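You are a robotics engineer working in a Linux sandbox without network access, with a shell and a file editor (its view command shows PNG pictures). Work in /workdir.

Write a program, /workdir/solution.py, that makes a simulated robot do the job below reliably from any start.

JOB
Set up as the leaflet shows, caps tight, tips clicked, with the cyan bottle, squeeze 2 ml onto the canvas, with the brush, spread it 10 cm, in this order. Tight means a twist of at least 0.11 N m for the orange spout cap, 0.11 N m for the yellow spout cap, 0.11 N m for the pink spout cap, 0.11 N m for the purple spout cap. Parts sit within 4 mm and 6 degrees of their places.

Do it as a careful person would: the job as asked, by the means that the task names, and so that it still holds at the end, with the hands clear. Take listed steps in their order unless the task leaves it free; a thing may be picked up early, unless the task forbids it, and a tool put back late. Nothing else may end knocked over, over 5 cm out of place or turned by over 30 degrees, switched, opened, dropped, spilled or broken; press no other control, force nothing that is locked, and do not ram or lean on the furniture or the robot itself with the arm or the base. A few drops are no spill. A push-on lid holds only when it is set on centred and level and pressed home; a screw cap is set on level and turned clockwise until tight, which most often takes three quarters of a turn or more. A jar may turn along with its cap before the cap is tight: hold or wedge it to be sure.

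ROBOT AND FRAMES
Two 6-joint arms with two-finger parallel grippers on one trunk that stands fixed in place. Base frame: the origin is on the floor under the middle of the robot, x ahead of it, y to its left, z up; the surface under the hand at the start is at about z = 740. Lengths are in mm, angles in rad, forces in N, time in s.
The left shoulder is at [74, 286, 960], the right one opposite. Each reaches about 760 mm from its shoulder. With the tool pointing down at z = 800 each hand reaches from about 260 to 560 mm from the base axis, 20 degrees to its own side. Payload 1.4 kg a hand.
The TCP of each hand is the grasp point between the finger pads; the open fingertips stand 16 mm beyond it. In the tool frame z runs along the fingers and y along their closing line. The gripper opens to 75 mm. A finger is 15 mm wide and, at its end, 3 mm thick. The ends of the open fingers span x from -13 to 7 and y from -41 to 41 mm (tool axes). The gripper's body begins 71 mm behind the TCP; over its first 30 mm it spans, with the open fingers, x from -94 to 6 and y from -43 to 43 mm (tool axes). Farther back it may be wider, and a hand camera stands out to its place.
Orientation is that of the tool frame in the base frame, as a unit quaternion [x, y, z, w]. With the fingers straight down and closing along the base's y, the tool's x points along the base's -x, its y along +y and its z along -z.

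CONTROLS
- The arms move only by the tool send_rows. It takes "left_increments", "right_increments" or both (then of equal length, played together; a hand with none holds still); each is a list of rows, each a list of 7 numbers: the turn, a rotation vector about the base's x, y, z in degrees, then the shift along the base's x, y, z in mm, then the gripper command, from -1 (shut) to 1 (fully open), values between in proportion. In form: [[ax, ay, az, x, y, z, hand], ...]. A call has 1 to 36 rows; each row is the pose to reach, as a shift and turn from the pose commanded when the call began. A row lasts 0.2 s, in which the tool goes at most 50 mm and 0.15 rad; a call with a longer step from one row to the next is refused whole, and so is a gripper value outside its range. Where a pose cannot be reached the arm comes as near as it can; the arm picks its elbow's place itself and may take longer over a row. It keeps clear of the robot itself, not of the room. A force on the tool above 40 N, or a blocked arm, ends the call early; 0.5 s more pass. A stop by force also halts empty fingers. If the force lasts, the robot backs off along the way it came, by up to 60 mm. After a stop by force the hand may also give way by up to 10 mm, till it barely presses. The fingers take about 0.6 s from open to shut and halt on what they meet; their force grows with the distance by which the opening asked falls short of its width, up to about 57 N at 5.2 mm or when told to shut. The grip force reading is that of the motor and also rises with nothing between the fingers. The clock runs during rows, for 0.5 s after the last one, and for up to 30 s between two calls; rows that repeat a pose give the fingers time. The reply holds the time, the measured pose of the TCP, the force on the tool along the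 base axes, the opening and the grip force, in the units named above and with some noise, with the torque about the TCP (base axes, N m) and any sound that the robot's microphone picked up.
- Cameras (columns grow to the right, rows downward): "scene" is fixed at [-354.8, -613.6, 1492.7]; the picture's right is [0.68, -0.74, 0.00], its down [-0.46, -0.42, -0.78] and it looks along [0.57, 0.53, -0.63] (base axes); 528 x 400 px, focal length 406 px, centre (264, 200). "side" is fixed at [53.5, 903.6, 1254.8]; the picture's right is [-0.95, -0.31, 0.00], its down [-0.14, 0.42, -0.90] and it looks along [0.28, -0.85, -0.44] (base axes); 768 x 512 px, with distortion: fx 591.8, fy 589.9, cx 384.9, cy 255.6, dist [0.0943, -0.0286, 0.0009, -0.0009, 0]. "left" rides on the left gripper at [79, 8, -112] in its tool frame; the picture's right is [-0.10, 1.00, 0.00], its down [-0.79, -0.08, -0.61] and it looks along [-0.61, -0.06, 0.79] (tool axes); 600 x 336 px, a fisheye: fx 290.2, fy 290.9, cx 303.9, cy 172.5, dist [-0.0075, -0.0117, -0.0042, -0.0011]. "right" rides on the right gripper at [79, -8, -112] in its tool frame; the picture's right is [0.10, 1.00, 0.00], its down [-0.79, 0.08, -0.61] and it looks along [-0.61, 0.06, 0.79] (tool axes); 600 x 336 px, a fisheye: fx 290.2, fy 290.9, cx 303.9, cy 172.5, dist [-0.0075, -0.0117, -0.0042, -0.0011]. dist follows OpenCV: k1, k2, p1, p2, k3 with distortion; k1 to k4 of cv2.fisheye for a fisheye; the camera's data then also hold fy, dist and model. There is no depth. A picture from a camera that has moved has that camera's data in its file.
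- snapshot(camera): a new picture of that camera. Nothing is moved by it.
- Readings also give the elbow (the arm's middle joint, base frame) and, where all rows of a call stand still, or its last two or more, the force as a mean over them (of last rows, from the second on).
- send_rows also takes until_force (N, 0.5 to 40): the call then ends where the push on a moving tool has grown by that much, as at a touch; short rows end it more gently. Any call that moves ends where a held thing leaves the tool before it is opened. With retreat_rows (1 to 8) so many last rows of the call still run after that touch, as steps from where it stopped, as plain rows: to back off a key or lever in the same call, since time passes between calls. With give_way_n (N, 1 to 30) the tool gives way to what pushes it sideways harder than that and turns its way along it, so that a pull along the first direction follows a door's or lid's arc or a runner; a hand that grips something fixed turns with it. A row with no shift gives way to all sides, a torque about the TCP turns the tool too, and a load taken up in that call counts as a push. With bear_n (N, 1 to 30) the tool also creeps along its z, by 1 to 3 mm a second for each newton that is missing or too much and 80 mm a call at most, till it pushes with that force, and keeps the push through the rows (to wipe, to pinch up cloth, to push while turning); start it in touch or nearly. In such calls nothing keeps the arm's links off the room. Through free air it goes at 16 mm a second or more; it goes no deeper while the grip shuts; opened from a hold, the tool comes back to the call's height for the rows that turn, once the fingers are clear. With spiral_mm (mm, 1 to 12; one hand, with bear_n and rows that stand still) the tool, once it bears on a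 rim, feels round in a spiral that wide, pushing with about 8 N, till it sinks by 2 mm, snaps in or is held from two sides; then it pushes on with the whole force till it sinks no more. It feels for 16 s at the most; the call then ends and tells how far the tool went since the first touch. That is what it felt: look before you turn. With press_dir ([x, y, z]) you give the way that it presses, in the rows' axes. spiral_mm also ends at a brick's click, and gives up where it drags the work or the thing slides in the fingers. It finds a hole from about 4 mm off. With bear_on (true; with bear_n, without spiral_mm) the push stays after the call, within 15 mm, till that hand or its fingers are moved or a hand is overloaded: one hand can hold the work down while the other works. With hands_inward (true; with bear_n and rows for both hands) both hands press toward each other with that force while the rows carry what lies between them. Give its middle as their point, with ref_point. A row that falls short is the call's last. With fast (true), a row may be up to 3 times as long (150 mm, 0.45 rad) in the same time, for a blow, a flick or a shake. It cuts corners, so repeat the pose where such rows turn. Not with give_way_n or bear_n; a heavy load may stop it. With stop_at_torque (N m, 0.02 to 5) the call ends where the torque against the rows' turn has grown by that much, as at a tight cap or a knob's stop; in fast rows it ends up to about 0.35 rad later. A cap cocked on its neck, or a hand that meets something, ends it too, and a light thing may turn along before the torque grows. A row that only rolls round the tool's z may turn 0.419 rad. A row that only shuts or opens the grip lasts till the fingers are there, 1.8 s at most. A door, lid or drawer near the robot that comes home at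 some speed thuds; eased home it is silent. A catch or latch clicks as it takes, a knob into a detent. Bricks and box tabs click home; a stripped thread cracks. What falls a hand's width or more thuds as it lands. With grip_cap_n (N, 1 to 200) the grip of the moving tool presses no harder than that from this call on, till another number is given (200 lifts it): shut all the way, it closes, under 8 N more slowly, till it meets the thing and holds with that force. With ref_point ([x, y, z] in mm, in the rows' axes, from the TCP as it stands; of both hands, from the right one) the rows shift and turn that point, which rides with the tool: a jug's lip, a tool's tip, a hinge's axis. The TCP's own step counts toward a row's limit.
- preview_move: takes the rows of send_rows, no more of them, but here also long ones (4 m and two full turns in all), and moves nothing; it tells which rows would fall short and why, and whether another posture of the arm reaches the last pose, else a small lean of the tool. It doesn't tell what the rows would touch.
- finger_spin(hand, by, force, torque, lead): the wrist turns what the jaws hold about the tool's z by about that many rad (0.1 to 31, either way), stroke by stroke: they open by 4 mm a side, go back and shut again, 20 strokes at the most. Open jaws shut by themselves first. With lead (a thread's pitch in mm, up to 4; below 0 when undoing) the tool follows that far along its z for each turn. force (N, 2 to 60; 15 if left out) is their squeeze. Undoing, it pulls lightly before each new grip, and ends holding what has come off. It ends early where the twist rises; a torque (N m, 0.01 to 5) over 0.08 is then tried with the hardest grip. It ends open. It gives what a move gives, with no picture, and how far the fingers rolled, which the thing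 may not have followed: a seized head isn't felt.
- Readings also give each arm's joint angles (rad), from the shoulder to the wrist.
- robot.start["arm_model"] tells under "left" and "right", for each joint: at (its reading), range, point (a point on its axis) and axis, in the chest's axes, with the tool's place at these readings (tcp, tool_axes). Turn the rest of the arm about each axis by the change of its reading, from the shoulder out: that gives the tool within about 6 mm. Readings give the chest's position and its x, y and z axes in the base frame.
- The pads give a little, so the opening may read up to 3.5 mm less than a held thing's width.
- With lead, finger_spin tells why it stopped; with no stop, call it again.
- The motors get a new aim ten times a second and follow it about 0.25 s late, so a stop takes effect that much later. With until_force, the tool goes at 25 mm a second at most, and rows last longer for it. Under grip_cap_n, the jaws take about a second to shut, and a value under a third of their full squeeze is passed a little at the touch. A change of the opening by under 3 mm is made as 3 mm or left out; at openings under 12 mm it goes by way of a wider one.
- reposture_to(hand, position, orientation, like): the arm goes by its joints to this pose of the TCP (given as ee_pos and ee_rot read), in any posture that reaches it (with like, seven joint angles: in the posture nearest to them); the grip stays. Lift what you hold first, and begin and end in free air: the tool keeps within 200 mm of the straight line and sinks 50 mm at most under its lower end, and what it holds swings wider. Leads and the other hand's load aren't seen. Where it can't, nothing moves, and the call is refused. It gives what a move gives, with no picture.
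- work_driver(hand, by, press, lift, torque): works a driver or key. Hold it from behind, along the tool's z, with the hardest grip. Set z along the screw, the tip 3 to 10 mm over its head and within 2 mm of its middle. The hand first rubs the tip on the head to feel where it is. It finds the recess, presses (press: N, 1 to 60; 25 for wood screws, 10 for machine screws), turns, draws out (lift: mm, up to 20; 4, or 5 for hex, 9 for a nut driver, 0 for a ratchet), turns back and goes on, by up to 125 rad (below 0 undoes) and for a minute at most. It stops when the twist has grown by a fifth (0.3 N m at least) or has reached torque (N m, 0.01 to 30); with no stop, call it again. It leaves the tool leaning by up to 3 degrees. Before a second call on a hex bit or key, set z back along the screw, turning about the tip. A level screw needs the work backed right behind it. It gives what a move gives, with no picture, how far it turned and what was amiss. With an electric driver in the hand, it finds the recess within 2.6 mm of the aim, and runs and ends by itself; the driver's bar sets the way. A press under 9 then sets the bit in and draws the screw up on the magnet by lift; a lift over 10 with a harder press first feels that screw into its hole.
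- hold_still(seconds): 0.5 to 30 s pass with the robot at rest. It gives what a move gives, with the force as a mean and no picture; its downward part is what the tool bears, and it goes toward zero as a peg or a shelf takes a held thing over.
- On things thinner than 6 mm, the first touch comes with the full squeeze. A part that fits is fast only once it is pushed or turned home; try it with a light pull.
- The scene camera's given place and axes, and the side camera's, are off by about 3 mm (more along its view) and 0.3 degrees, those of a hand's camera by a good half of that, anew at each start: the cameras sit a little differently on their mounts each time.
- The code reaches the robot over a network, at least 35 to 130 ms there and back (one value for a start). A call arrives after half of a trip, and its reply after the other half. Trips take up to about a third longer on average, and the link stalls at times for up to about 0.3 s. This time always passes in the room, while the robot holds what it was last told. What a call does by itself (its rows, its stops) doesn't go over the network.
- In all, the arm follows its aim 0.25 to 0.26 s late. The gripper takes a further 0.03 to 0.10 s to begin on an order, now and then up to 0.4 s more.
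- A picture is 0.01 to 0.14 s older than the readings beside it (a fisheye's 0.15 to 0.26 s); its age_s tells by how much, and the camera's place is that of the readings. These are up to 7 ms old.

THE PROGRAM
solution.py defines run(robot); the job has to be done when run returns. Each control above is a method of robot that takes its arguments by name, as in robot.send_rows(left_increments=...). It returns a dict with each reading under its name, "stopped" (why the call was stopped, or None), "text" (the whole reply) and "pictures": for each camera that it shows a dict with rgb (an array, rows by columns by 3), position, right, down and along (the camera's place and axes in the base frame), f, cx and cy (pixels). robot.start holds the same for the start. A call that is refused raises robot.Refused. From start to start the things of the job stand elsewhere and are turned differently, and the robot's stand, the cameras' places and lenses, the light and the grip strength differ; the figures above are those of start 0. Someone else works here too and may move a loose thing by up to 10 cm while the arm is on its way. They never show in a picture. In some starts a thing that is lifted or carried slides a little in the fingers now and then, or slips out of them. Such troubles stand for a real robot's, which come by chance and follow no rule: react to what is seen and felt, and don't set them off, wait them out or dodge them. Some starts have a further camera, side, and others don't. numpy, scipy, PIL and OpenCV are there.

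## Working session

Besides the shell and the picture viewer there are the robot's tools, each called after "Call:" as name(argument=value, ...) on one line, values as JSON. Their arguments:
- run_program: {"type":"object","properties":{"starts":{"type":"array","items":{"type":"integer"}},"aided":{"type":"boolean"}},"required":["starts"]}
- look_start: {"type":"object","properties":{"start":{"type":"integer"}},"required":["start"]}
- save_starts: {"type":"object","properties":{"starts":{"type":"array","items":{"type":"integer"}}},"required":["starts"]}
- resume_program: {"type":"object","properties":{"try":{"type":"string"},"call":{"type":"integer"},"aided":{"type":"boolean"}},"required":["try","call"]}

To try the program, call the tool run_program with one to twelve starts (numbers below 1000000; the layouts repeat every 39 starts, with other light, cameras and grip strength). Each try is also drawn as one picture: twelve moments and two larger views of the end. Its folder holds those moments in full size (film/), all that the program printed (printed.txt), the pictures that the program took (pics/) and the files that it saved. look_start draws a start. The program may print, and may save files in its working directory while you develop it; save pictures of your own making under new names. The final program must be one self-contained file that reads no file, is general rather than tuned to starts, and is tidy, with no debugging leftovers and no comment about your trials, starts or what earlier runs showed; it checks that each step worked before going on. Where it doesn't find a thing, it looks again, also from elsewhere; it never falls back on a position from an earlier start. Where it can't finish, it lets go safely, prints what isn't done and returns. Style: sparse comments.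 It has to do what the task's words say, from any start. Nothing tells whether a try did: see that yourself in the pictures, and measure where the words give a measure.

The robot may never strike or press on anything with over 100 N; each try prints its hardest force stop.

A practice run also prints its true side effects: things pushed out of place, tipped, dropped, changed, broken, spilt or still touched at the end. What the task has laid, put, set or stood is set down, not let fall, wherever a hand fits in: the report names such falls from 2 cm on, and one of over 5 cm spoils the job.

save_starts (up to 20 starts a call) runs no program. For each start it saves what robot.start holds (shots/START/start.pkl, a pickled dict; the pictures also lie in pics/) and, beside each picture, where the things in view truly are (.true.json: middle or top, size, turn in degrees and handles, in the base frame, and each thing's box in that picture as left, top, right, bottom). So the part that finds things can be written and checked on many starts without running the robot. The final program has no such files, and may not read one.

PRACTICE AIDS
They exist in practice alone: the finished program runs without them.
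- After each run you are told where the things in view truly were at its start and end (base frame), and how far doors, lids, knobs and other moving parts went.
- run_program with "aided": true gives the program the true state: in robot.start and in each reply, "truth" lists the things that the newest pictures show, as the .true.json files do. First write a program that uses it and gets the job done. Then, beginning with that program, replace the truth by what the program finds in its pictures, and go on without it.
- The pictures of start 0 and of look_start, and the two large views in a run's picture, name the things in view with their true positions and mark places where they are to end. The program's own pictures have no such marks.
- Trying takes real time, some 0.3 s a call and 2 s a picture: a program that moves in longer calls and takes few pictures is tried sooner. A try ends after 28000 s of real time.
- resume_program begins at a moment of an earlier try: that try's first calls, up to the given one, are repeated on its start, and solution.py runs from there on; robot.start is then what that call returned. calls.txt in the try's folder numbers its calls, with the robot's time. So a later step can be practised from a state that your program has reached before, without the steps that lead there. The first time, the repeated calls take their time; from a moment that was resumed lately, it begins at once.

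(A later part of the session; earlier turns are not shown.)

```bash
cd /workdir/w/src; cat a_base.py b_view.py
```

```text
"""Sets up the pour kit as its leaflet shows, squeezes cyan paint onto the canvas and brushes it out.

Lengths are in mm and angles in rad; poses are 4 x 4 matrices in the robot's base frame.
"""
import cv2
import numpy as np
from scipy import ndimage
from scipy.linalg import block_diag
from scipy.spatial import ConvexHull
from scipy.spatial.distance import cdist
from scipy.spatial.transform import Rotation

cv2.setNumThreads(1)
DEG = np.pi / 180

# The kit. Places on the tray are given from the middle of its four frames, x toward the rack.
TABLE = 740.0
MAT = TABLE + 13.7
RACK_TOP = MAT + 23.6
FRAMES = [(42.0, -105.0), (42.0, 105.0), (-42.0, -105.0), (-42.0, 105.0)]
HOLES = [(129.8, y) for y in (136.0, 68.0, 0.0, -68.0, -136.0)]
COLOURS = ["orange", "yellow", "pink", "purple"]


class Failed(Exception):
    """A step did not work; the message says how."""


# ---------------------------------------------------------------- geometry

def shift(x, y=0.0, z=0.0):
    x, y, z = np.broadcast_arrays(x, y, z)
    pose = np.tile(np.eye(4), x.shape + (1, 1))
    pose[..., 0, 3], pose[..., 1, 3], pose[..., 2, 3] = x, y, z
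    return pose


def turn(axis, angle):
    i, j = {"x": (1, 2), "y": (2, 0), "z": (0, 1)}[axis]
    pose = np.tile(np.eye(4), np.shape(angle) + (1, 1))
    pose[..., i, i] = pose[..., j, j] = np.cos(angle)
    pose[..., j, i], pose[..., i, j] = np.sin(angle), -np.sin(angle)
    return pose


def rigid(position, rotation):
    pose = shift(*np.moveaxis(np.asarray(position, float) + 0 * rotation[..., 0], -1, 0))
    pose[..., :3, :3] = rotation
    return pose


def inverse(pose):
    back = np.swapaxes(pose[..., :3, :3], -1, -2)
    return rigid(-(back @ pose[..., :3, 3:])[..., 0], back)


def apply(pose, points):
    return np.atleast_2d(points) @ np.swapaxes(pose[..., :3, :3], -1, -2) + pose[..., None, :3, 3]


def nudged(pose, step):
    """Shifts a pose by step[:3] and turns it about its own origin by step[3:], both in the outer axes."""
    step = np.asarray(step, float)
    spin = Rotation.from_rotvec(step[..., 3:].reshape(-1, 3)).as_matrix().reshape(step.shape[:-1] + (3, 3))
    return rigid(pose[..., :3, 3] + step[..., :3], spin @ pose[..., :3, :3])


def difference(a, b):
    """The step that takes pose b to pose a."""
    spin = a[..., :3, :3] @ np.swapaxes(b[..., :3, :3], -1, -2)
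    vector = Rotation.from_matrix(spin.reshape(-1, 3, 3)).as_rotvec().reshape(spin.shape[:-1])
    return np.concatenate([a[..., :3, 3] - b[..., :3, 3], vector], -1)


def lever(offset):
    """Takes a step of a body at one point to its step at another, that far off."""
    matrix = np.eye(6)
    matrix[:3, 3:] = np.cross(offset, np.eye(3))
    return matrix


def swung(pose, pivot, spin):
    """Turns a pose about a point by a rotation vector."""
    centre = shift(*np.moveaxis(np.asarray(pivot, float), -1, 0))
    return nudged(centre, np.concatenate([0 * spin, spin], -1)) @ inverse(centre) @ pose


def norm(vector):
    return np.linalg.norm(vector, axis=-1)


def wrap(angle, period=2 * np.pi):
    return (angle + period / 2) % period - period / 2


def heading(pose):
    return np.arctan2(pose[..., 1, 0], pose[..., 0, 0])


def lean(pose):
    return np.arccos(np.clip(pose[..., 2, 2], -1, 1))


def spread(shifts, turns):
    """A covariance for a pose step."""
    return np.diag(np.r_[np.broadcast_to(shifts, 3), np.broadcast_to(turns, 3) * DEG] ** 2)


def grid(*axes):
    return np.stack([a.ravel() for a in np.meshgrid(*axes, indexing="ij")], -1).astype(float)


def hand_pose(position, azimuth, tilt):
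    """The fingers close level and point toward the azimuth, tilted up from straight down."""
    position = np.moveaxis(np.asarray(position, float), -1, 0)
    return shift(*position) @ turn("z", azimuth) @ turn("y", np.pi - np.asarray(tilt))


# ---------------------------------------------------------------- the arms' geometry and its errors

JOINT_LOW = np.array([-1.4, -1.45, 0.5, -1.5, -1.48, -2.02])
JOINT_HIGH = np.array([1.4, 1.98, 2.98, 1.5, 1.48, 2.02])
FLANGE = turn("y", np.pi / 2) @ shift(44.0, 0.0, 166.3)
UPPER_ARM, FOREARM, FOREARM_BEND = 264.0, np.hypot(245.0, 60.0), np.arctan2(60.0, 245.0)
FEET = {"left": shift(60.0, 300.0, 960.0), "right": shift(60.0, -300.0, 960.0)}
MOUNTS = {"left": rigid((78.8, 7.8, -111.9), Rotation.from_quat((-0.21724, -0.23975, 0.70098, 0.63558)).as_matrix()),
          "right": rigid((78.8, -7.8, -113.6), Rotation.from_quat((-0.23938, -0.21736, 0.6357, 0.70095)).as_matrix())}


def links(q):
    """Frames of shoulder, elbow, wrist pitch, wrist yaw and tool, from the arm's foot."""
    shoulder = turn("z", q[..., 0]) @ shift(20.0)
    elbow = shoulder @ turn("y", q[..., 1]) @ shift(0.0, 0.0, UPPER_ARM)
    pitch = elbow @ turn("y", q[..., 2] - np.pi / 2) @ shift(245.0, 0.0, 60.0)
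    yaw = pitch @ turn("y", q[..., 3]) @ shift(74.0)
    return shoulder, elbow, pitch, yaw, yaw @ turn("z", q[..., 4]) @ turn("x", q[..., 5]) @ FLANGE


def solve_joints(pose):
    """Joint angles for a tool pose given from the arm's foot; an arm that is too short comes out stretched."""
    wrist = pose @ inverse(FLANGE)
    x, y, z = np.moveaxis(wrist[..., :3, 3], -1, 0)
    azimuth = np.arctan2(y, x)
    m = turn("z", -azimuth) @ wrist
    pitch = np.arctan2(-m[..., 2, 0], m[..., 0, 0])
    out, up = np.hypot(x, y) - 20.0 - 74.0 * np.cos(pitch), z + 74.0 * np.sin(pitch)
    bend = np.arccos(np.clip((out ** 2 + up ** 2 - UPPER_ARM ** 2 - FOREARM ** 2) / (2 * UPPER_ARM * FOREARM), -1, 1))
    shoulder = np.arctan2(out, up) - np.arctan2(FOREARM * np.sin(bend), UPPER_ARM + FOREARM * np.cos(bend))
    elbow = bend + FOREARM_BEND
    return np.stack([azimuth, shoulder, elbow, wrap(pitch + np.pi / 2 - shoulder - elbow),
                     np.arcsin(np.clip(m[..., 1, 0], -1, 1)), np.arctan2(-m[..., 1, 2], m[..., 1, 1])], -1)


def joint_room(q):
    """How far the joints are from their stops; a nearly straight elbow counts by the tilt of the hand it allows."""
    stretch = (511.6 - 516.0 * np.cos((q[..., 2] - FOREARM_BEND) / 2)) / 240
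    return np.minimum(np.minimum(q - JOINT_LOW, JOINT_HIGH - q).min(-1), stretch)


def gravity_load(q):
    """Rough torque of the arm's own weight on each joint, in N m."""
    shoulder, elbow, pitch, yaw, tool = links(q)
    at = [frame[..., :3, 3] for frame in (shoulder, elbow, pitch, yaw)]
    hand = (tool @ shift(-39.0, 0.0, -86.0))[..., :3, 3]
    masses = [(1.4, (at[0] + at[1]) / 2), (1.0, (at[1] + at[2]) / 2), (0.9, at[3]), (0.7, hand)]
    axes = [shoulder[..., :3, 1]] * 3 + [yaw[..., :3, 2], tool[..., :3, 2]]
    load = [np.zeros(q.shape[:-1])]
    for k, axis in enumerate(axes):
        j = min(k, 3)
        moment = sum(mass * (place - at[j]) for mass, place in masses[j:])
        load.append(9.81e-3 * (moment[..., 0] * axis[..., 1] - moment[..., 1] * axis[..., 0]))
    return np.stack(load, -1)


class Calibration:
    """A Kalman filter for where the hands and the tray truly are, fed by pictures of the tray.

    Each arm has its joints' offsets, sag under load and play, a step of its foot and a step of its camera.
    The tray's place and heading come last.
    """
    UNITS = np.r_[np.full(18, DEG), np.tile(np.repeat((1, DEG), 3), 2)]
    GUESS = UNITS * np.ravel([(0, 0.13, 0.43, 0, 0, 0), (0, 0.04, 0, 0.25, 0.7, 0), (0.11, 0.02, 0, 0, 0.03, 0),
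                              (0, 0, -2, 0.08, -0.83, 0), (0, 0, 0, -0.08, -0.11, 0)])
    DOUBT = UNITS * np.ravel([(1, 0.6, 0.7, 2.5, 2, 3), (0.001, 0.015, 0.02, 0.06, 0.3, 0.05), np.full(6, 0.015),
                              (8, 8, 2.5, 0.2, 0.45, 0.001), (1.2, 1, 1.8, 0.15, 0.15, 0.3)])
    BACKLASH = np.array([0, 0, 0, 0.12, 0.04, 0]) * DEG
    JITTER = np.array([0.05, 0.035, 0.04, 0.05, 0.05, 0.06]) * DEG
    SCALE = np.r_[DOUBT, DOUBT, 70.0, 90.0, 3 * DEG]

    def __init__(self):
        self.x = np.r_[self.GUESS, self.GUESS, 450.0, 50.0, 0.0]
        self.covariance = np.diag(self.SCALE ** 2)

    def part(self, side, x=None):
        x = self.x if x is None else x
        return x[..., :30] if side == "left" else x[..., 30:60]

    def tray(self, x=None):
        x = self.x if x is None else x
        return shift(x[..., -3], x[..., -2]) @ turn("z", x[..., -1])

    def mount(self, side, x=None):
        return nudged(MOUNTS[side], self.part(side, x)[..., 24:])

    def foot(self, side, x=None):
        return nudged(FEET[side], self.part(side, x)[..., 18:24])

    def joint_error(self, side, q, drift, x=None):
        part, load = self.part(side, x), gravity_load(q)
        return part[..., :6] + part[..., 6:12] * load - part[..., 12:18] * drift + self.BACKLASH * np.tanh(load / 0.05)

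    def tool(self, side, q, drift=0.0, trim=0.0, x=None):
        return self.foot(side, x) @ links(q + self.joint_error(side, q, drift, x) + trim)[-1]

    def motors(self, side, pose, drift=0.0, trim=0.0):
        true = solve_joints(inverse(self.foot(side)) @ pose)
        return true - self.joint_error(side, true - self.part(side)[:6], drift) - trim

    def camera(self, side, q, drift, x):
        """The camera's pose against the tray at x, its derivatives by the state, and its jitter."""
        x = x + np.vstack([np.zeros(len(x)), np.diag(self.SCALE * 1e-4)])
        poses = self.tray() @ inverse(self.tray(x)) @ self.tool(side, q, drift, x=x) @ self.mount(side, x)
        slope = (difference(poses[1:], poses[0]) / (self.SCALE[:, None] * 1e-4)).T
        joints = self.part(side, slope)[:, :6]
        return poses[0], slope, joints @ np.diag(self.JITTER ** 2) @ joints.T + spread(0.25, 0.03)

    def expect(self, side, q, drift):
        pose, slope, jitter = self.camera(side, q, drift, self.x)
        return pose, slope @ self.covariance @ slope.T + jitter

    def loosen_tray(self, slide, twist):
        self.covariance[-3:, -3:] += np.diag([slide, slide, twist * DEG]) ** 2

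    def learn(self, side, q, drift, pose, information, pull):
        """Takes in a sighting: a cost with gradient `pull` and curvature `information` at a camera pose.

        Gives the camera's pose against the updated tray.
        """
        x = self.x
        for _ in range(3):
            expected, slope, jitter = self.camera(side, q, drift, x)
            soften = np.linalg.inv(np.eye(6) + information @ (slope @ self.covariance @ slope.T + jitter))
            gain = self.covariance @ slope.T @ soften
            x = self.x - gain @ (information @ (difference(expected, pose) + slope @ (self.x - x)) + pull)
        covariance = self.covariance - gain @ information @ slope @ self.covariance
        pose = self.tray(x) @ inverse(self.tray()) @ pose
        self.x, self.covariance = x, (covariance + covariance.T) / 2
        return pose

    def trim(self, side, q, drift, pose):
        """The joints' passing error that explains a measured camera pose."""
        expected, slope, jitter = self.camera(side, q, drift, self.x)
        return self.JITTER ** 2 * (self.part(side, slope)[:, :6].T @ np.linalg.solve(jitter, difference(pose, expected)))


# ---------------------------------------------------------------- pictures

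# Hue, its tolerance, and the least vividness.
PAINTS = {"orange": (21, 12, 0.43), "yellow": (49, 12, 0.43), "pink": (331, 22, 0.21), "purple": (268, 20, 0.28),
          "sky": (213, 9, 0.29), "teal": (213, 19, 0.17), "marble": (300, 0, 0)}
PROBES = np.vstack([np.zeros(6), np.diag([0.01] * 3 + [1e-4] * 3)])


def finger_hulls(gap):
    """Convex pieces of the fingers and of their rail, in the tool frame."""
    tip = [(5.5, 0, 16.5), (5.5, 3, 16.5), (-6, 0, 14), (-6, 3, 14)]
    knee = [(5.5, 0, -11), (5.5, 7.5, -11), (-26, 0, -11), (-26, 5, -11)]
    root = [(5.5, 0, -69), (5.5, 26, -48), (5.5, 26, -69), (-48, 0, -46), (-60, 0, -69), (-60, 26, -69)]
    pieces = [(np.array(piece, float) + (0, gap / 2, 0)) * (1, side, 1)
              for piece in (tip + knee, knee + root) for side in (1, -1)]
    return pieces + [grid((-40, 6), (-44, 44), (-59, -100))]


class View:
    """One picture with its lens, its pose and a mask of the pixels that show the room."""

    def __init__(self, picture, pose=None, doubt=None):
        self.rgb = np.asarray(picture["rgb"])[..., :3]
        self.focal = np.array([picture["f"], picture.get("fy") or picture["f"]], float)
        self.centre = np.array([picture["cx"], picture["cy"]], float)
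        self.fisheye = picture.get("model") == "fisheye"
        self.dist = np.zeros(5) if picture.get("dist") is None else np.asarray(picture["dist"], float)
        self.pose = self.stated_pose(picture) if pose is None else pose
        self.doubt = spread(4.0, 0.4) if doubt is None else doubt
        self.clear = np.ones(self.rgb.shape[:2], np.uint8)
        if self.fisheye:
            self.clear = cv2.circle(self.clear * 0, tuple(map(int, self.centre)), int(1.03 * self.focal[0]), 1, -1)
        self.white = np.percentile(self.rgb[self.clear > 0], 75, axis=0).astype(np.float32) + 1
        self.cache = {}

    @staticmethod
    def stated_pose(picture):
        axes = np.array([picture["right"], picture["down"], picture["along"]], float).T
        return rigid(picture["position"], Rotation.from_matrix(axes).as_matrix())

    @property
    def eye(self):
        return self.pose[:3, 3]

    def project(self, points, pose=None):
        x, y, z = np.moveaxis(apply(inverse(self.pose if pose is None else pose), points), -1, 0)
        k = self.dist
        if self.fisheye:
            radius = np.hypot(x, y) + 1e-9
            angle = np.arctan2(radius, z)
            a2 = np.minimum(angle, 1.2) ** 2
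            scale = angle * (1 + a2 * (k[0] + a2 * (k[1] + a2 * (k[2] + a2 * k[3])))) / radius
            u, v = x * scale, y * scale
        else:
            u, v = x / np.maximum(z, 1.0), y / np.maximum(z, 1.0)
            r2 = np.minimum(u * u + v * v, 1.5)
            scale = 1 + r2 * (k[0] + r2 * (k[1] + r2 * k[4]))
            u, v = (u * scale + 2 * k[2] * u * v + k[3] * (r2 + 2 * u * u),
                    v * scale + 2 * k[3] * u * v + k[2] * (r2 + 2 * v * v))
        return np.stack([u, v], -1) * self.focal + self.centre

    def on_level(self, pixels, z):
        """Where the pixels' rays meet the level z."""
        flat = (np.asarray(pixels, float) - self.centre) / self.focal
        seen = norm(flat)[..., None] + 1e-9
        true, k = seen, self.dist
        for _ in range(6):
            t2 = np.minimum(true, 1.2) ** 2
            true = seen / (1 + t2 * (k[0] + t2 * (k[1] + t2 * (k[2] + t2 * k[3] if self.fisheye else k[4]))))
        angle = true if self.fisheye else np.arctan(true)
        rays = np.concatenate([flat / seen * np.sin(angle), np.cos(angle)], -1) @ self.pose[:3, :3].T
        reach = (z - self.eye[2]) / np.minimum(rays[..., 2:], -1e-3)
        return self.eye + rays * reach

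    @staticmethod
    def sample(image, pixels, smooth=True):
        flat = np.clip(pixels, -9e3, 9e3).astype(np.float32).reshape(-1, pixels.shape[-2], 2)
        values = cv2.remap(image, flat[..., 0], flat[..., 1], cv2.INTER_LINEAR if smooth else cv2.INTER_NEAREST)
        return values.reshape(pixels.shape[:-1] + image.shape[2:])

    def sees(self, points):
        return self.sample(self.clear, self.project(points), False) > 0

    def silhouette(self, hulls, grow=0, pose=None):
        mask = np.zeros_like(self.clear)
        for hull in hulls:
            pixels = np.clip(self.project(hull, pose), -2e3, 2e3)
            cv2.fillConvexPoly(mask, cv2.convexHull(np.round(pixels * 8).astype(np.int32)), 1, shift=3)
        return cv2.dilate(mask, np.ones((2 * grow + 1,) * 2, np.uint8)) if grow else mask

    def balance(self, points):
        """Takes the white balance from points on the bare table; tells whether enough of them were in view."""
        colours = self.sample(self.rgb, self.project(points), False)[self.sees(points)].astype(float)
        colours = colours[(colours.min(1) > 60) & (np.ptp(colours, axis=1) < 0.4 * colours.max(1)) & (colours[:, 0] > 0.95 * colours[:, 2])]
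        if len(colours) < 40:
            return False
        unclipped = colours[colours.max(1) < 248]
        logs = np.log(unclipped if len(unclipped) > 15 else colours)
        self.white = (np.exp(np.median(logs - logs[:, 1:2], 0)) * np.median(colours[:, 1])).astype(np.float32)
        self.cache = {}
        return True

    def layer(self, name):
        """Derived images: 'colour' (the table is 1), 'light', 'blue', 'hue', 'vivid', or where a paint shows."""
        if name not in self.cache:
            if name == "colour":
                value = cv2.GaussianBlur(self.rgb.astype(np.float32), (0, 0), 0.6) / self.white
            elif name == "light":
                value = self.layer("colour").mean(2)
            elif name == "blue":
                colour = self.layer("colour") + 0.06
                value = np.log(colour[..., 2] / colour[..., 0])
            elif name == "hue":
                value = cv2.cvtColor(self.layer("colour"), cv2.COLOR_RGB2HSV)[..., 0]
            elif name == "vivid":
                colour = self.layer("colour")
                value = np.ptp(colour, axis=2) / (colour.max(2) + 0.08)
            elif name == "marble":
                value = cv2.GaussianBlur(self.tint(name), (0, 0), 1.0) / (self.layer("light") + 0.3)
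                value = cv2.morphologyEx(np.clip((value - 0.01) / 0.025, 0, 1), cv2.MORPH_CLOSE, np.ones((7, 7), np.uint8))
            elif name == "hollow":
                light = self.layer("light") + 0.05
                shade = np.log(cv2.morphologyEx(light, cv2.MORPH_CLOSE, np.ones((81, 81), np.uint8)) / light)
                value = np.clip(shade / 0.7, 0, 1) * np.clip((0.2 - self.layer("vivid")) / 0.08, 0, 1)
            else:
                hue, width, vivid = PAINTS[name]
                near = np.clip((width - np.abs(wrap(self.layer("hue") - hue, 360))) / 6 + 0.5, 0, 1)
                value = near * np.clip((self.layer("vivid") - vivid) / 0.12 + 0.5, 0, 1)
            self.cache[name] = value.astype(np.float32)
        return self.cache[name]

    def tint(self, paint):
        """A linear measure of a paint, whose edges stay in place under blur."""
        if paint == "hollow":
            return -0.5 * self.layer("light")
        weights = np.cos((PAINTS[paint][0] - np.array([0, 120, 240])) * DEG) / 1.5
        return self.layer("colour") @ weights.astype(np.float32)

    def profiles(self, image, pixels, normals, reach):
        """Samples across edges at every half pixel; also tells which samples are clear."""
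        steps = np.arange(-reach, reach + 0.1, 0.5)
        line = pixels[:, None] + steps[:, None] * normals[:, None]
        return steps, self.sample(image, line), self.sample(self.clear, line, False) > 0


def peaks(score, steps):
    """The place and height of each row's maximum, and whether it is a true peak."""
    rows = np.arange(len(score))
    best = score[:, 1:-1].argmax(1) + 1
    a, b, c = score[rows, best - 1], score[rows, best], score[rows, best + 1]
    place = steps[best] + np.clip(0.25 * (a - c) / np.minimum(a - 2 * b + c, -1e-9), -0.5, 0.5)
    return place, b, (b >= a) & (b >= c)


def robust(residual, scale):
    return 1 / (1 + (residual / scale) ** 2)


# ---------------------------------------------------------------- the tray as a landmark

def tray_lines():
    """Points on the tray's lines, the way across each line, and its kind: frame, mat's edge, hole, rack's back."""
    rows = []
    for x, y in FRAMES:
        for side, along in grid((1, -1), np.linspace(-16, 16, 5)):
            rows += [(x + side * 25.2, y + along, MAT + 2.6, 1, 0, 0), (x + along, y + side * 25.2, MAT + 2.6, 0, 1, 0)]
    rows += [(-77.25, y, MAT, 1, 0, 1) for y in np.linspace(-150, 150, 24)]
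    rows += [(x, side * 165.7, MAT, 0, -side, 1) for x, side in grid(np.linspace(-65, 70, 12), (1, -1))]
    for x, y in HOLES:
        for angle in np.arange(20) * np.pi / 10:
            c, s = np.cos(angle), np.sin(angle)
            rows.append((x + 23.1 * c, y + 23.1 * s, RACK_TOP, c, s, 2))
    rows += [(167.3, y, RACK_TOP, 1, 0, 3) for y in np.linspace(-160, 160, 24)]
    rows += [(x, side * 175.55, RACK_TOP, 0, side, 3) for x, side in grid(np.linspace(103, 158, 6), (1, -1))]
    rows = np.array(rows)
    return rows[:, :3], np.c_[rows[:, 3:5], np.zeros(len(rows))], rows[:, 5].astype(int)


TRAY_POINTS, TRAY_ACROSS, TRAY_KINDS = tray_lines()
BARE_TABLE = np.vstack([grid(np.arange(-150, 280, 15), np.arange(-600, -200, 15), [TABLE]),
                        grid(np.arange(-170, 0, 15), np.arange(190, 480, 15), [TABLE]),
                        grid(np.arange(-180, -100, 15), np.arange(-200, 190, 15), [TABLE])])


def tray_match(view, tray, cameras, hidden):
    """How much the picture looks like the tray from each of the camera poses."""
    if "tray" not in view.cache:
        light, blue = view.layer("light"), view.layer("blue")
        dark = cv2.morphologyEx(light, cv2.MORPH_CLOSE, np.ones((25, 25), np.uint8)) - light
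        view.cache["tray"] = [cv2.GaussianBlur(image * view.clear * (1 - hidden), (0, 0), 1.5)
                              for image in (dark, np.clip(blue, -0.3, 0.25))]
    dark, blue = view.cache["tray"]
    terms = [(dark, TRAY_POINTS[TRAY_KINDS == 0][::3], 3.0), (dark, np.c_[HOLES, np.full(5, RACK_TOP)], 0.7),
             (blue, grid(np.linspace(-68, 68, 5), np.linspace(-155, 155, 9), [MAT]), 1.5),
             (blue, grid((101, 160), np.linspace(-165, 165, 14), [RACK_TOP]), -1.0)]
    return sum(weight * view.sample(image, view.project(apply(tray, points), cameras)).mean(-1)
               for image, points, weight in terms)


def search(score, covariance, count=800, rounds=8):
    """Cross-entropy search for the step with the best score."""
    rng = np.random.default_rng(0)
    mean, scale = np.zeros(len(covariance)), covariance * 2.0
    precision = np.linalg.inv(covariance)
    for _ in range(rounds):
        steps = rng.multivariate_normal(mean, scale, count)
        value = score(steps) - 0.004 * ((steps @ precision) * steps).sum(1)
        best = steps[np.argsort(-value)[:count // 8]]
        mean, scale = best.mean(0), 0.3 * scale + 0.7 * np.cov(best.T)
    return mean


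def tray_edges(view, pose, tray, reach, hidden):
    points, across = apply(tray, TRAY_POINTS), TRAY_ACROSS @ tray[:3, :3].T
    pixels = view.project(points, pose)
    along = view.project(points + np.cross(across, (0, 0, 1)), pose) - pixels
    normals = along[:, ::-1] * (1, -1) / (norm(along)[:, None] + 1e-9)
    width = (normals * (view.project(points + across, pose) - pixels)).sum(1)
    normals *= np.sign(width)[:, None]
    steps, light, clear = view.profiles(view.layer("light"), pixels, normals, reach + 3)
    blue = view.profiles(view.layer("blue"), pixels, normals, reach + 3)[1]
    ridge = np.clip(6 * np.abs(width), 3.0, 8.0).mean()
    kinds = TRAY_KINDS[:, None]
    score = np.select([kinds == 0, kinds == 2], [ndimage.gaussian_filter1d(light, ridge, order=2) * ridge ** 2,
                                                 ndimage.gaussian_filter1d(light, 1.5, order=1) * 2],
                      ndimage.gaussian_filter1d(blue, 1.5, order=1) * 2)
    offset, height, good = peaks(score[:, 5:-5], steps[5:-5])
    offset -= np.array([0.0, 0.31, -0.22, -0.22])[TRAY_KINDS]
    visible = clear.all(1) & (np.abs(width) > 0.15)
    if hidden is not None:
        visible &= view.sample(hidden, pixels, False) == 0
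    good &= visible & (height > 0.025)
    return points[good], (pixels + offset[:, None] * normals)[good], normals[good], visible.sum()


def fit_camera(view, tray, start=None, hidden=None, reaches=(5, 3, 2)):
    """Refines a view's pose on the tray's lines. Gives pose, information, pull and the share of lines that fit."""
    pose = view.pose if start is None else start
    precision = np.linalg.inv(view.doubt)
    for reach in reaches:
        points, pixels, normals, visible = tray_edges(view, pose, tray, reach, hidden)
        if visible < 30:
            return None
        for _ in range(3):
            residuals = ((view.project(points, nudged(pose, PROBES)) - pixels) * normals).sum(-1)
            residual, slope = residuals[0], (residuals[1:] - residuals[0]).T / PROBES.sum(0)
            weight = robust(residual, 0.22 * reach) / 0.7 ** 2
            information, pull = slope.T @ (slope * weight[:, None]), slope.T @ (weight * residual)
            step = -np.linalg.solve(information + precision, pull + precision @ difference(pose, view.pose))
            pose, pull = nudged(pose, step), pull + information @ step
    return pose, information, pull, (np.abs(residual) < 0.6).sum() / visible
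```

```bash
cd /workdir/w/src; cat c_things.py d_arm.py
```

```text
# ---------------------------------------------------------------- things

class Piece:
    """A convex body. Its paint names the layer that shows its outline; an inlay is a mark on another piece."""

    def __init__(self, points, paint=None, inlay=False):
        self.points, self.paint, self.inlay = np.asarray(points, float), paint, inlay
        self.planes = np.unique(ConvexHull(self.points).equations.round(5), axis=0)


def drum(low, low_radius, high, high_radius, paint=None, inlay=False):
    angle = np.arange(24) * np.pi / 12
    rings = [np.c_[r * np.cos(angle), r * np.sin(angle), np.full(24, z)] for z, r in ((low, low_radius), (high, high_radius))]
    return Piece(np.vstack(rings), paint, inlay)


def block(xs, ys, zs, paint=None):
    return Piece(grid(*(np.linspace(a, b, 2 + int(abs(b - a) // 40)) for a, b in (xs, ys)), zs), paint)


def oval_bar(sections, paint):
    angle = np.arange(12) * np.pi / 6
    return Piece(np.vstack([np.c_[np.full(12, x), wide * np.cos(angle), 7.5 + thick * np.sin(angle)]
                            for x, wide, thick in sections]), paint)


def pieces_of(kind, paint):
    """A thing's origin is under its middle; that of the brush is under its neck, with x toward the bristles."""
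    if kind == "riser":
        body = Piece(np.vstack([grid((-h, h), (-h, h), [z]) for h, z in ((21.75, 5.7), (17.1, 55), (17.05, 59.2), (16, 60))]), paint)
        foot = np.vstack([grid((h - 9.4, h), (h - 9.4, h), [z]) for h, z in ((22.3, 0.9), (21.75, 5.7))])
        return [body] + [Piece(foot * (x, y, 1), paint) for x, y in grid((1, -1), (1, -1))]
    if kind == "bottle":
        return [drum(2.1, 21.9, 81.2, 21.9, paint), drum(81.2, 21.9, 90.8, 14.4, paint), drum(90.8, 14.4, 94.4, 14.2, paint),
                drum(94.4, 11.8, 110, 11.8), drum(109.5, 9.3, 110, 9.3, paint, True)]
    if kind == "cap":
        return [drum(0.2, 16, 15.3, 16, paint), drum(15.3, 7.4, 29.3, 6.2, paint), drum(29.3, 3.3, 38.3, 2.9, paint),
                drum(38.3, 2.9, 40, 1.6, paint)]
    if kind == "tip":
        return [drum(0.2, 6.2, 15.5, 6.4, paint), drum(15.5, 6.4, 18.5, 4.3, paint)]
    if kind == "cup":
        return [drum(0, 20, 59.5, 25), drum(59.3, 23.5, 59.9, 23.5, paint, True)]
    if kind == "squeeze bottle":
        return [drum(0, 21, 84, 21, paint), drum(84, 21, 110, 19), drum(110, 16, 128, 16), drum(128, 4.5, 158, 2)]
    if kind == "canvas":
        return [block((-63.1, 63.1), (-126.6, 126.6), (-0.5, 17.6), paint)]
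    if kind == "brush":
        return [oval_bar([(-88, 4, 3), (-84, 8.5, 5), (-74, 11, 6), (-55, 12.2, 6.5), (-35, 11.2, 6.3), (0, 8.2, 5.5)], paint),
                oval_bar([(0, 8.2, 5.5), (34, 18.5, 6.5)], paint), oval_bar([(34, 20, 7.5), (70, 20, 7.5)], "yellow"),
                block((70, 122), (-19.5, 19.5), (2, 13))]
    if kind == "stand":
        return [block((-50, 50), (-70, 70), (0, 50))]
    return [block((-87, 167), (-175, 175), (TABLE, MAT)), block((95, 167), (-175, 175), (MAT, RACK_TOP))]


class Thing:
    """A part of the kit. It rides on its carrier (the tray, a hand or another thing), if it has one."""

    def __init__(self, name, kind, paint=None, pieces=None):
        self.name, self.kind, self.paint = name, kind, paint
        self.pieces = pieces or pieces_of(kind, paint)
        self.points = np.vstack([piece.points for piece in self.pieces])
        self.middle = (self.points.min(0) + self.points.max(0)) / 2
        self.radius = norm(self.points - self.middle).max()
        self.carrier, self.local, self.doubt, self.home = None, None, None, None
        self.level = TABLE + 50 * (kind == "canvas")
        self.fold = {"riser": 4, "canvas": 1, "brush": 1}.get(kind, 36)
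        self.convincing = 0.3 if kind == "cup" else 0.45
        self.lost = True

    @property
    def pose(self):
        return self.local if self.carrier is None or self.local is None else self.carrier.pose @ self.local

    def put(self, pose, carrier=None):
        self.carrier, self.local = carrier, pose if carrier is None else inverse(carrier.pose) @ pose

    def rides_on(self, other):
        return self.carrier is other or isinstance(self.carrier, Thing) and self.carrier.rides_on(other)

    def hulls(self):
        return [apply(self.pose, piece.points) for piece in self.pieces]

    def balls(self):
        """Rows of centre and radius that roughly fill the thing."""
        low, high = self.points.min(0), self.points.max(0)
        counts = (high - low) // 44 * 2 + 1 + 2 * (np.arange(3) == 2)
        centres = low + (grid(*map(np.arange, counts)) + 0.5) / counts * (high - low)
        return np.c_[centres, np.maximum(-self.distance(centres, np.eye(4)), 0) + 6]

    def distance(self, points, pose=None):
        """How far points lie outside the thing; too little near its corners, and only rough when far."""
        local = apply(inverse(self.pose if pose is None else pose), points)
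        distance = norm(local - np.clip(local, self.points.min(0), self.points.max(0)))
        near = distance < 60
        inside = np.min([(local[near] @ piece.planes[:, :3].T + piece.planes[:, 3]).max(-1) for piece in self.pieces], 0)
        distance[near] = np.where(distance[near] > 0, np.maximum(inside, distance[near]), inside)
        return distance


def pierces(piece, eye, targets, grow, beyond):
    """Whether the rays from the eye to the targets (and on past them, with `beyond`) pass through a piece."""
    height = piece.planes[:, :3] @ eye + piece.planes[:, 3] - grow
    rate = (targets - eye) @ piece.planes[:, :3].T + 1e-12
    enter = np.where(rate < 0, -height / rate, 0.0).max(1)
    return (enter < np.where(rate > 0, -height / rate, np.inf).min(1)) & ((enter < 1) | beyond)


def outline(view, thing, pose, others=(), spacing=2.5):
    """Visible stretches of a thing's painted outline: (paint, points, outward normals, depth of paint) for each."""
    eye = apply(inverse(pose), view.eye)[0]
    distance = norm(thing.middle - eye)
    ahead = (thing.middle - eye) / distance
    across = np.linalg.svd(ahead[None])[2][1:]
    pixel = distance / view.focal[0]
    near = []
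    for other in others:
        there = inverse(other.pose) @ pose
        offset = apply(inverse(there), other.middle)[0] - eye
        if other is not thing and norm(np.cross(offset, ahead)) < other.radius + thing.radius * max(offset @ ahead / distance, 1):
            near += [(piece, there, piece.paint) for piece in other.pieces if not piece.inlay]
    stretches = []
    for piece in thing.pieces:
        depth = (piece.points - eye) @ ahead
        if piece.paint is None or depth.min() < 10 or piece.inlay and eye[2] - piece.points[0, 2] < 0.3 * distance:
            continue
        flat = ((piece.points - eye) @ across.T / depth[:, None] * distance).astype(np.float32)
        order = cv2.convexHull(flat, returnPoints=False)[:, 0]
        corners, loop = piece.points[np.r_[order, order[0]]], flat[np.r_[order, order[0]]]
        length = np.r_[0, np.cumsum(norm(np.diff(loop, axis=0)))]
        count = int(np.clip(length[-1] / pixel / spacing, 24 if thing.kind == "tip" and length[-1] > 50 else 8, 80))
        at = (np.arange(count) + 0.5) / count * length[-1]
        points = np.stack([np.interp(at, length, c) for c in corners.T], 1)
        normals = np.cross(np.diff(corners, axis=0)[np.searchsorted(length, at) - 1], points - eye)
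        normals *= np.sign((normals * (points - piece.points.mean(0))).sum(1))[:, None] / (norm(normals)[:, None] + 1e-9)
        outside = points + normals * pixel * 1.5
        shown = view.sees(apply(pose, outside)) & view.sees(apply(pose, points - normals * pixel * 1.5))
        for other in thing.pieces:
            if other is not piece and not other.inlay and not piece.inlay:
                shown &= ~pierces(other, eye, outside, 0.0, True)
        for other, there, paint in near:
            shown &= ~pierces(other, apply(there, eye)[0], apply(there, points + (eye - points) * 4 / distance),
                              0.5 * pixel, paint == piece.paint)
        if shown.any():
            width = 2 * cv2.contourArea(loop) / length[-1]
            stretches.append((piece.paint, points[shown], normals[shown], np.clip(0.35 * width, 1.5 * pixel, 12 * pixel)))
    return stretches


def contrast(view, stretches, poses):
    """The summed step of paint across an outline at each pose, and the number of its points."""
    total, count = np.zeros(poses.shape[:-2]), 0
    for paint, points, normals, depth in stretches:
        pairs = view.project(apply(poses, np.vstack([points - normals * depth, points + normals * depth * 0.8])))
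        inner, outer = np.split(view.sample(view.layer(paint), pairs), 2, -1)
        total, count = total + (inner - outer).sum(-1), count + len(points)
    return total, count


def likeness(thing, pose, views, others):
    """How well the pictures show a thing at a pose (up to 1), and on how many outline points that rests."""
    scores = np.array([contrast(view, outline(view, thing, pose, others), pose) for view in views], float)
    return scores[:, 0].sum() / max(scores[:, 1].sum(), 1), scores[:, 1].sum()


def thing_edges(view, thing, pose, others, reach):
    found = []
    for paint, points, normals, _ in outline(view, thing, pose, others):
        pixels = view.project(apply(pose, points))
        outward = view.project(apply(pose, points + normals)) - pixels
        outward /= norm(outward)[:, None] + 1e-9
        steps, share, clear = view.profiles(view.layer(paint), pixels, outward, reach + 2.5)
        if reach > 2.5 and paint != "hollow":
            offset, height, good = peaks(-ndimage.gaussian_filter1d(share, 2.0, order=1)[:, 4:-4], steps[4:-4])
            good &= height > 0.06
        else:
            tint = view.profiles(view.tint(paint), pixels, outward, reach + 2.5)[1]
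            offset, height, good = peaks(-ndimage.gaussian_filter1d(tint, 1.5, order=1)[:, 4:-4], steps[4:-4])
            good &= (share[:, :6].max(1) - share[:, -4:].min(1) > (0.1 if paint == "hollow" else 0.45))
        good &= clear[np.arange(len(good)), np.searchsorted(steps, offset + 1.5)]
        found.append(np.c_[points, pixels + (offset[:, None] + 0.35) * outward, outward][good])
    return np.vstack(found + [np.zeros((0, 7))])


def adjust(things, guesses, doubt, views, others, reaches=(6, 3, 2)):
    """Fits things and cameras together to the outlines in the views.

    The doubt covers the steps of the things, then those of the cameras. Gives all these poses and their covariance.
    """
    guesses = np.array([*guesses, *(view.pose for view in views)])
    steps, poses, covariance = np.zeros(len(doubt)), guesses, doubt
    for reach in reaches:
        sightings = [(i, j, view, thing_edges(view, thing, view.pose @ inverse(poses[j]) @ poses[i], others, reach))
                     for i, thing in enumerate(things) for j, view in enumerate(views, len(things))]
        for _ in range(3):
            curvature, pull = np.zeros_like(doubt), np.zeros_like(steps)
            for i, j, view, edges in sightings:
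                if len(edges) < 4:
                    continue
                pixels = view.project(apply(nudged(poses[i], PROBES), edges[:, :3]), poses[j])
                residuals = ((pixels - edges[:, 3:5]) * edges[:, 5:]).sum(-1)
                slope = np.zeros((len(edges), len(poses), 6))
                slope[:, i] = (residuals[1:] - residuals[0]).T / PROBES.sum(0)
                slope[:, j] = -slope[:, i] @ lever(poses[i, :3, 3] - poses[j, :3, 3])
                slope = slope.reshape(len(edges), -1)
                # Blur and shading grow and shift a whole outline by a part of a pixel.
                common = np.c_[np.full(len(edges), 0.35), 0.2 * edges[:, 5:]]
                noise = np.diag(0.7 ** 2 / robust(residuals[0], 0.35 * reach)) + common @ common.T
                weighted = np.linalg.solve(noise, slope).T
                curvature, pull = curvature + weighted @ slope, pull + weighted @ residuals[0]
            covariance = np.linalg.solve(np.eye(len(doubt)) + doubt @ curvature, doubt)
            steps = covariance @ (curvature @ steps - pull)
            poses = nudged(guesses, steps.reshape(-1, 6))
    return poses, covariance


def fit_thing(thing, guess, doubt, views, others, reaches=(6, 3, 2)):
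    """Refines one thing's pose; gives it with its covariance."""
    poses, covariance = adjust([thing], [guess], block_diag(doubt, *(view.doubt for view in views)), views, others, reaches)
    return poses[0], covariance[:6, :6]


def track(thing, doubt, views, others):
    """Searches widely around a thing's pose; gives the best one with its covariance."""
    outlines = [outline(view, thing, thing.pose, others, 5.0) for view in views]

    def score(steps):
        parts = [contrast(view, stretches, nudged(thing.pose, steps)) for view, stretches in zip(views, outlines)]
        return sum(total for total, _ in parts) / (3 + sum(count for _, count in parts))

    return fit_thing(thing, nudged(thing.pose, search(score, doubt, 400, 6)), doubt, views, others)


def resting(thing, slide):
    """The doubt of a thing that stands on a known level."""
    return spread((slide, slide, 0.3), (0.05, 0.05, 0.01 if thing.fold > 4 else 2 * slide))


HEADINGS = {"riser": np.arange(0, 90, 15), "canvas": np.arange(-30, 31, 6), "brush": np.arange(0, 360, 10)}


def candidates(thing, view, level, others):
    """Places where a blob of the thing's paint might be the thing, as (place, radius of doubt)."""
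    mask = (view.layer(thing.paint) > 0.6) & (view.clear > 0)
    mask &= view.silhouette([hull for other in others if other is not thing
                             and (other.paint == thing.paint or other.kind not in ("riser", "bottle", "cap", "tip"))
                             for hull in other.hulls()], 2) == 0
    mask = cv2.morphologyEx(mask.astype(np.uint8), cv2.MORPH_OPEN, np.ones((2, 2), np.uint8))
    painted = np.vstack([piece.points for piece in thing.pieces if piece.paint == thing.paint])
    _, _, stats, centres = cv2.connectedComponentsWithStats(mask)
    for area, centre in zip(stats[1:, 4], centres[1:]):
        place = view.on_level(centre, level + (painted[:, 2].min() + painted[:, 2].max()) / 2)
        if area >= 10 and norm(place - view.eye) < 900:
            pixels = view.project(painted + (place[0], place[1], level))
            ratio = area / max(cv2.contourArea(cv2.convexHull(pixels.astype(np.float32))), 1.0)
            if 0.2 < ratio < 3.5:
                yield place, 5 + thing.radius * (0.5 if 0.6 < ratio < 1.3 else 0.9)


def find(thing, views, level, others, allowed):
    """The best sighting of a thing that stands on a level, as (likeness, pose, covariance); None if there is none."""
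    best, tried, steps = None, [], grid(*[np.linspace(-1, 1, 15)] * 2)
    for view in views:
        for place, radius in candidates(thing, view, level, others):
            if not allowed(place) or any(norm(place[:2] - old) < 0.5 * thing.radius for old in tried):
                continue
            options = []
            for angle in HEADINGS.get(thing.kind, [0]):
                pose = shift(place[0], place[1], level) @ turn("z", angle * DEG)
                poses = shift(*(steps * radius).T) @ pose
                total, count = contrast(view, outline(view, thing, pose, others, 5.0), poses)
                options.append((total.max() / (count + 3), poses[total.argmax()]))
            score, pose = max(options, key=lambda option: option[0])
            if score < 0.25:
                continue
            pose = fit_thing(thing, pose, resting(thing, 10.0), [view], others, reaches=(8, 4))[0]
            pose, covariance = fit_thing(thing, pose, resting(thing, 10.0), views, others)
            score, count = likeness(thing, pose, views, others)
            if score > 0.3:
                tried.append(pose[:2, 3])
            score *= count / (count + 5)
            if allowed(pose[:3, 3]) and (best is None or score > best[0]):
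                best = score, pose, covariance
    return best


# ---------------------------------------------------------------- moving an arm

STIFFNESS = np.array([80.0, 80.0, 80.0, 10.0, 10.0, 10.0])
FRICTION = np.array([4.5, 11.0, -11.0, 9.0, -5.0, 4.5]) * 1e-3
FINGER_BALLS = np.array([(3.5, 1.5, 14.5, 2), (-4, 1.5, 12.5, 2), (2.5, 2.5, 3, 3), (-12, 2.5, 1, 3), (1.5, 4, -11, 5),
                         (-10, 4, -11, 5), (-22, 3, -12, 5), (-2, 8, -28, 10), (-28, 5, -28, 9), (-7, 13, -50, 16),
                         (-35, 10, -52, 16), (-7, 13, -64, 16), (-55, 10, -64, 18)], float)
HAND_BALLS = np.vstack([np.c_[grid((-12, -44, -76), (-26, 0, 26), [-86]), np.full(9, 23)],
                        [(-44, 0, -115, 36), (-44, 0, -150, 38), (8, 0, -113, 13), (32, 0, -113, 12), (56, 0, -113, 12)]])


def ramp(length, stride):
    """Shares of a way for successive rows, easing in and out."""
    count = max(int(np.ceil(length / stride)), 1)
    speeds = np.r_[0.5, np.ones(count - 1), 0.5] if count < 3 else np.r_[0.35, 0.7, np.ones(count - 2), 0.65, 0.3]
    return np.cumsum(speeds) / speeds.sum()


class Arm:
    """One arm. Its joints are springs with friction, so a force is made by aiming them past their goals."""

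    def __init__(self, robot, calibration, side):
        self.robot, self.calibration, self.side = robot, calibration, side
        self.read(robot.start)
        self.goal, self.aim, self.opening = self.q, self.q, self.gap
        self.drift, self.trim, self.bias, self.bare_bias = np.zeros((4, 6))
        self.force = np.zeros(3)
        self.held, self.grasp, self.held_gap, self.heard = None, None, 0.0, ""

    def read(self, reply):
        pose = rigid(reply[self.side + "_ee_pos"], Rotation.from_quat(reply[self.side + "_ee_rot"]).as_matrix())
        self.q = solve_joints(inverse(FEET[self.side]) @ pose)
        self.gap, self.squeeze = reply[self.side + "_finger_gap"], reply[self.side + "_grip_force"]

    @property
    def pose(self):
        return self.calibration.tool(self.side, self.q, self.drift, self.trim)

    @property
    def target(self):
        return self.calibration.tool(self.side, self.goal, self.drift, self.trim)

    def motors(self, poses):
        return self.calibration.motors(self.side, poses, self.drift, self.trim)

    def fingers(self):
        """The fingers as a thing that hides others; they are as dark as a hollow."""
        fingers = Thing("fingers", "fingers", pieces=[Piece(hull, "hollow") for hull in finger_hulls(self.gap)])
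        fingers.put(self.pose)
        return fingers

    def balls(self, q, gap, load=True):
        """Centres and radii of balls that cover the fingers, the hand, what it holds, and the arm."""
        frames = links(q + self.calibration.joint_error(self.side, q, 0.0) + self.trim)
        shoulder, elbow, pitch, yaw, tool = (self.calibration.foot(self.side) @ frame for frame in frames)
        finger = FINGER_BALLS + (0, gap / 2, 0, 0)
        hand = np.vstack([np.stack([finger, finger * (1, -1, 1, 1)], 1).reshape(-1, 4), HAND_BALLS,
                          np.r_[self.calibration.mount(self.side)[:3, 3], 18]])
        if load and self.held is not None:
            filling = self.held.balls()
            hand = np.vstack([hand, np.c_[apply(self.held.local, filling[:, :3]), filling[:, 3]]])
        centres = [apply(tool, hand[:, :3]), apply(yaw, [(0, 0, 0), (0, 0, 35)]),
                   apply(pitch, [(0, 0, 0)]), apply(elbow @ turn("y", q[..., 2] - np.pi / 2), grid((0, 60, 120, 180), [0], [50])),
                   apply(shoulder @ turn("y", q[..., 1]), grid([0], [0], (140, 200, 264)))]
        return np.concatenate(centres, -2), np.r_[hand[:, 3], np.full(10, 45.0)]

    def windup(self, q, force):
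        """How far the aims must lead the joints for the tool to exert a force."""
        places = links(q[..., None, :] + np.vstack([np.zeros(6), np.eye(6) * 1e-5]))[-1][..., :3, 3]
        return ((places[..., 1:, :] - places[..., :1, :]) * force[..., None, :]).sum(-1) / 1e-2 / STIFFNESS

    def play(self, path, opening=None, force=None, rest=0, shake=0.0, **options):
        """Goes through joint angles, one set a row; tells whether it got through.

        Opening and force may be given for each row; a single force is built up evenly on the way.
        """
        path, force = np.array(path), self.force if force is None else np.asarray(force, float)
        if joint_room(path).min() < min(joint_room(self.goal), 0) - 0.01:
            raise Failed("a place is out of reach")
        forces = force if force.ndim > 1 else np.linspace(self.force, force, len(path) + 1)[1:]
        openings = np.broadcast_to(self.opening if opening is None else opening, len(path))
        rows = np.c_[path + self.windup(path, forces) + self.bias + shake, openings]
        for q in path:
            self.drift, self.goal = np.clip(self.drift + (q - self.goal) / 0.0016, -1, 1), q
        self.force = forces[-1]
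        return self.send(np.vstack([rows] + [rows[-1]] * rest), **options)

    def send(self, wanted, **options):
        """Sends rows of joint aims and opening, split where a step is too long."""
        rows, last = [], self.aim
        for aim, opening in zip(np.clip(wanted[:, :6], JOINT_LOW - 0.03, JOINT_HIGH + 0.03), wanted[:, 6]):
            step = difference(*links(np.array([aim, last]))[-1])
            count = 1 + int(max(norm(step[:3]) / 47, norm(step[3:]) / 0.14))
            rows += [np.r_[between, opening] for between in np.linspace(last, aim, count + 1)[1:]]
            last = aim
        self.heard = ""
        through = all(self.call(part, **options) for part in np.array_split(np.array(rows), 1 + (len(rows) - 1) // 36))
        if not through:
            # A stop resets the robot's aim; the arm shows the new one once it is shaken to rest.
            self.goal, self.aim, self.force = self.q, self.q + self.bias, np.zeros(3)
            shake = np.outer(np.r_[np.linspace(2.3, 0.5, 8) * (-1) ** np.arange(8), 0], FRICTION)
            self.call(np.c_[self.aim + shake, np.full(len(shake), 0 if self.held else self.gap + 4)])
            self.goal, self.aim = self.q, self.q + self.bias
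        if self.held and self.gap < 0.6 * self.held_gap:
            thing, pose = self.held, self.held.pose
            self.forget(shift(*pose[:2, 3], thing.level) @ turn("z", heading(pose)))
            thing.lost = True
            raise Failed(f"the {thing.name} slipped from the fingers")
        return through

    def call(self, rows, **options):
        steps = difference(links(rows[:, :6])[-1], links(self.aim)[-1])
        increments = np.c_[steps[:, 3:] / DEG, steps[:, :3], np.clip(rows[:, 6] / 37.5 - 1, -1, 1)]
        reply = self.robot.send_rows(**{self.side + "_increments": increments.tolist()}, **options)
        self.read(reply)
        self.aim, self.opening = rows[-1, :6], rows[-1, 6]
        self.heard += " ".join(line for line in reply["text"].splitlines() if line.startswith("heard"))
        DEV.sent(self, reply, options)  # dev
        return not reply["stopped"]

    def follow(self, corners, stride=36.0, **options):
        """Goes straight in joint space from corner to corner."""
        corners = np.vstack([self.goal, corners])
        length = np.r_[0, np.cumsum(joint_way(corners[:-1], corners[1:]) + 1e-6)]
        at = ramp(length[-1], stride) * length[-1]
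        return self.play(np.stack([np.interp(at, length, c) for c in corners.T], 1), **options)

    def glide(self, pose, stride=12.0, **options):
        """Goes straight to a pose."""
        step = difference(pose, self.target)
        shares = ramp(max(norm(step[:3]), 250 * norm(step[3:])), stride)
        return self.play(self.motors(nudged(self.target, shares[:, None] * step)), **options)

    def wiggle(self, path, amplitudes):
        """Goes along a path with a shake that takes the friction out of the joints."""
        shake = np.outer(np.r_[amplitudes * (-1) ** np.arange(len(path)), 0], FRICTION)
        through = self.play(np.vstack([path, path[-1]]), shake=shake)
        self.drift = np.zeros(6)
        return through

    def settle(self, pose):
        """Comes to rest at a near pose, and learns from the miss."""
        self.drift = np.zeros(6)
        want = self.motors(pose)
        lead = int(joint_way(self.goal, want) / 10)
        path = np.vstack([np.linspace(self.goal, want, lead + 2)[1:], np.tile(want, (10, 1))])
        if self.wiggle(path, np.r_[np.zeros(lead), np.linspace(2.3, 0.5, 11)]):
            miss = difference(pose, self.pose)
            DEV.note("settle", miss * (1, 1, 1, 1000, 1000, 1000))  # dev
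            if norm(miss[:3]) < 20:
                self.bias = self.bias + np.interp(norm(miss[:2]), (0.8, 2.5), (0.3, 0.8)) * (want - self.q)

    def take(self, thing, local):
        thing.carrier, thing.local = self, local
        self.held, self.grasp, self.held_gap, self.bare_bias = thing, local, self.gap, self.bias

    def forget(self, pose, carrier=None):
        """Notes that the held thing is now at a pose of its own."""
        self.held.put(pose, carrier)
        self.held.doubt = resting(self.held, 2.0)
        self.held, self.bias = None, self.bare_bias

    def grip(self, opening, squeeze=None):
        return self.send(np.r_[self.aim, opening][None], **({} if squeeze is None else {"grip_cap_n": squeeze}))


def joint_way(a, b):
    """About how far the hand goes between two sets of joint angles."""
    return norm((a - b) * (450, 400, 350, 330, 330, 300))
```

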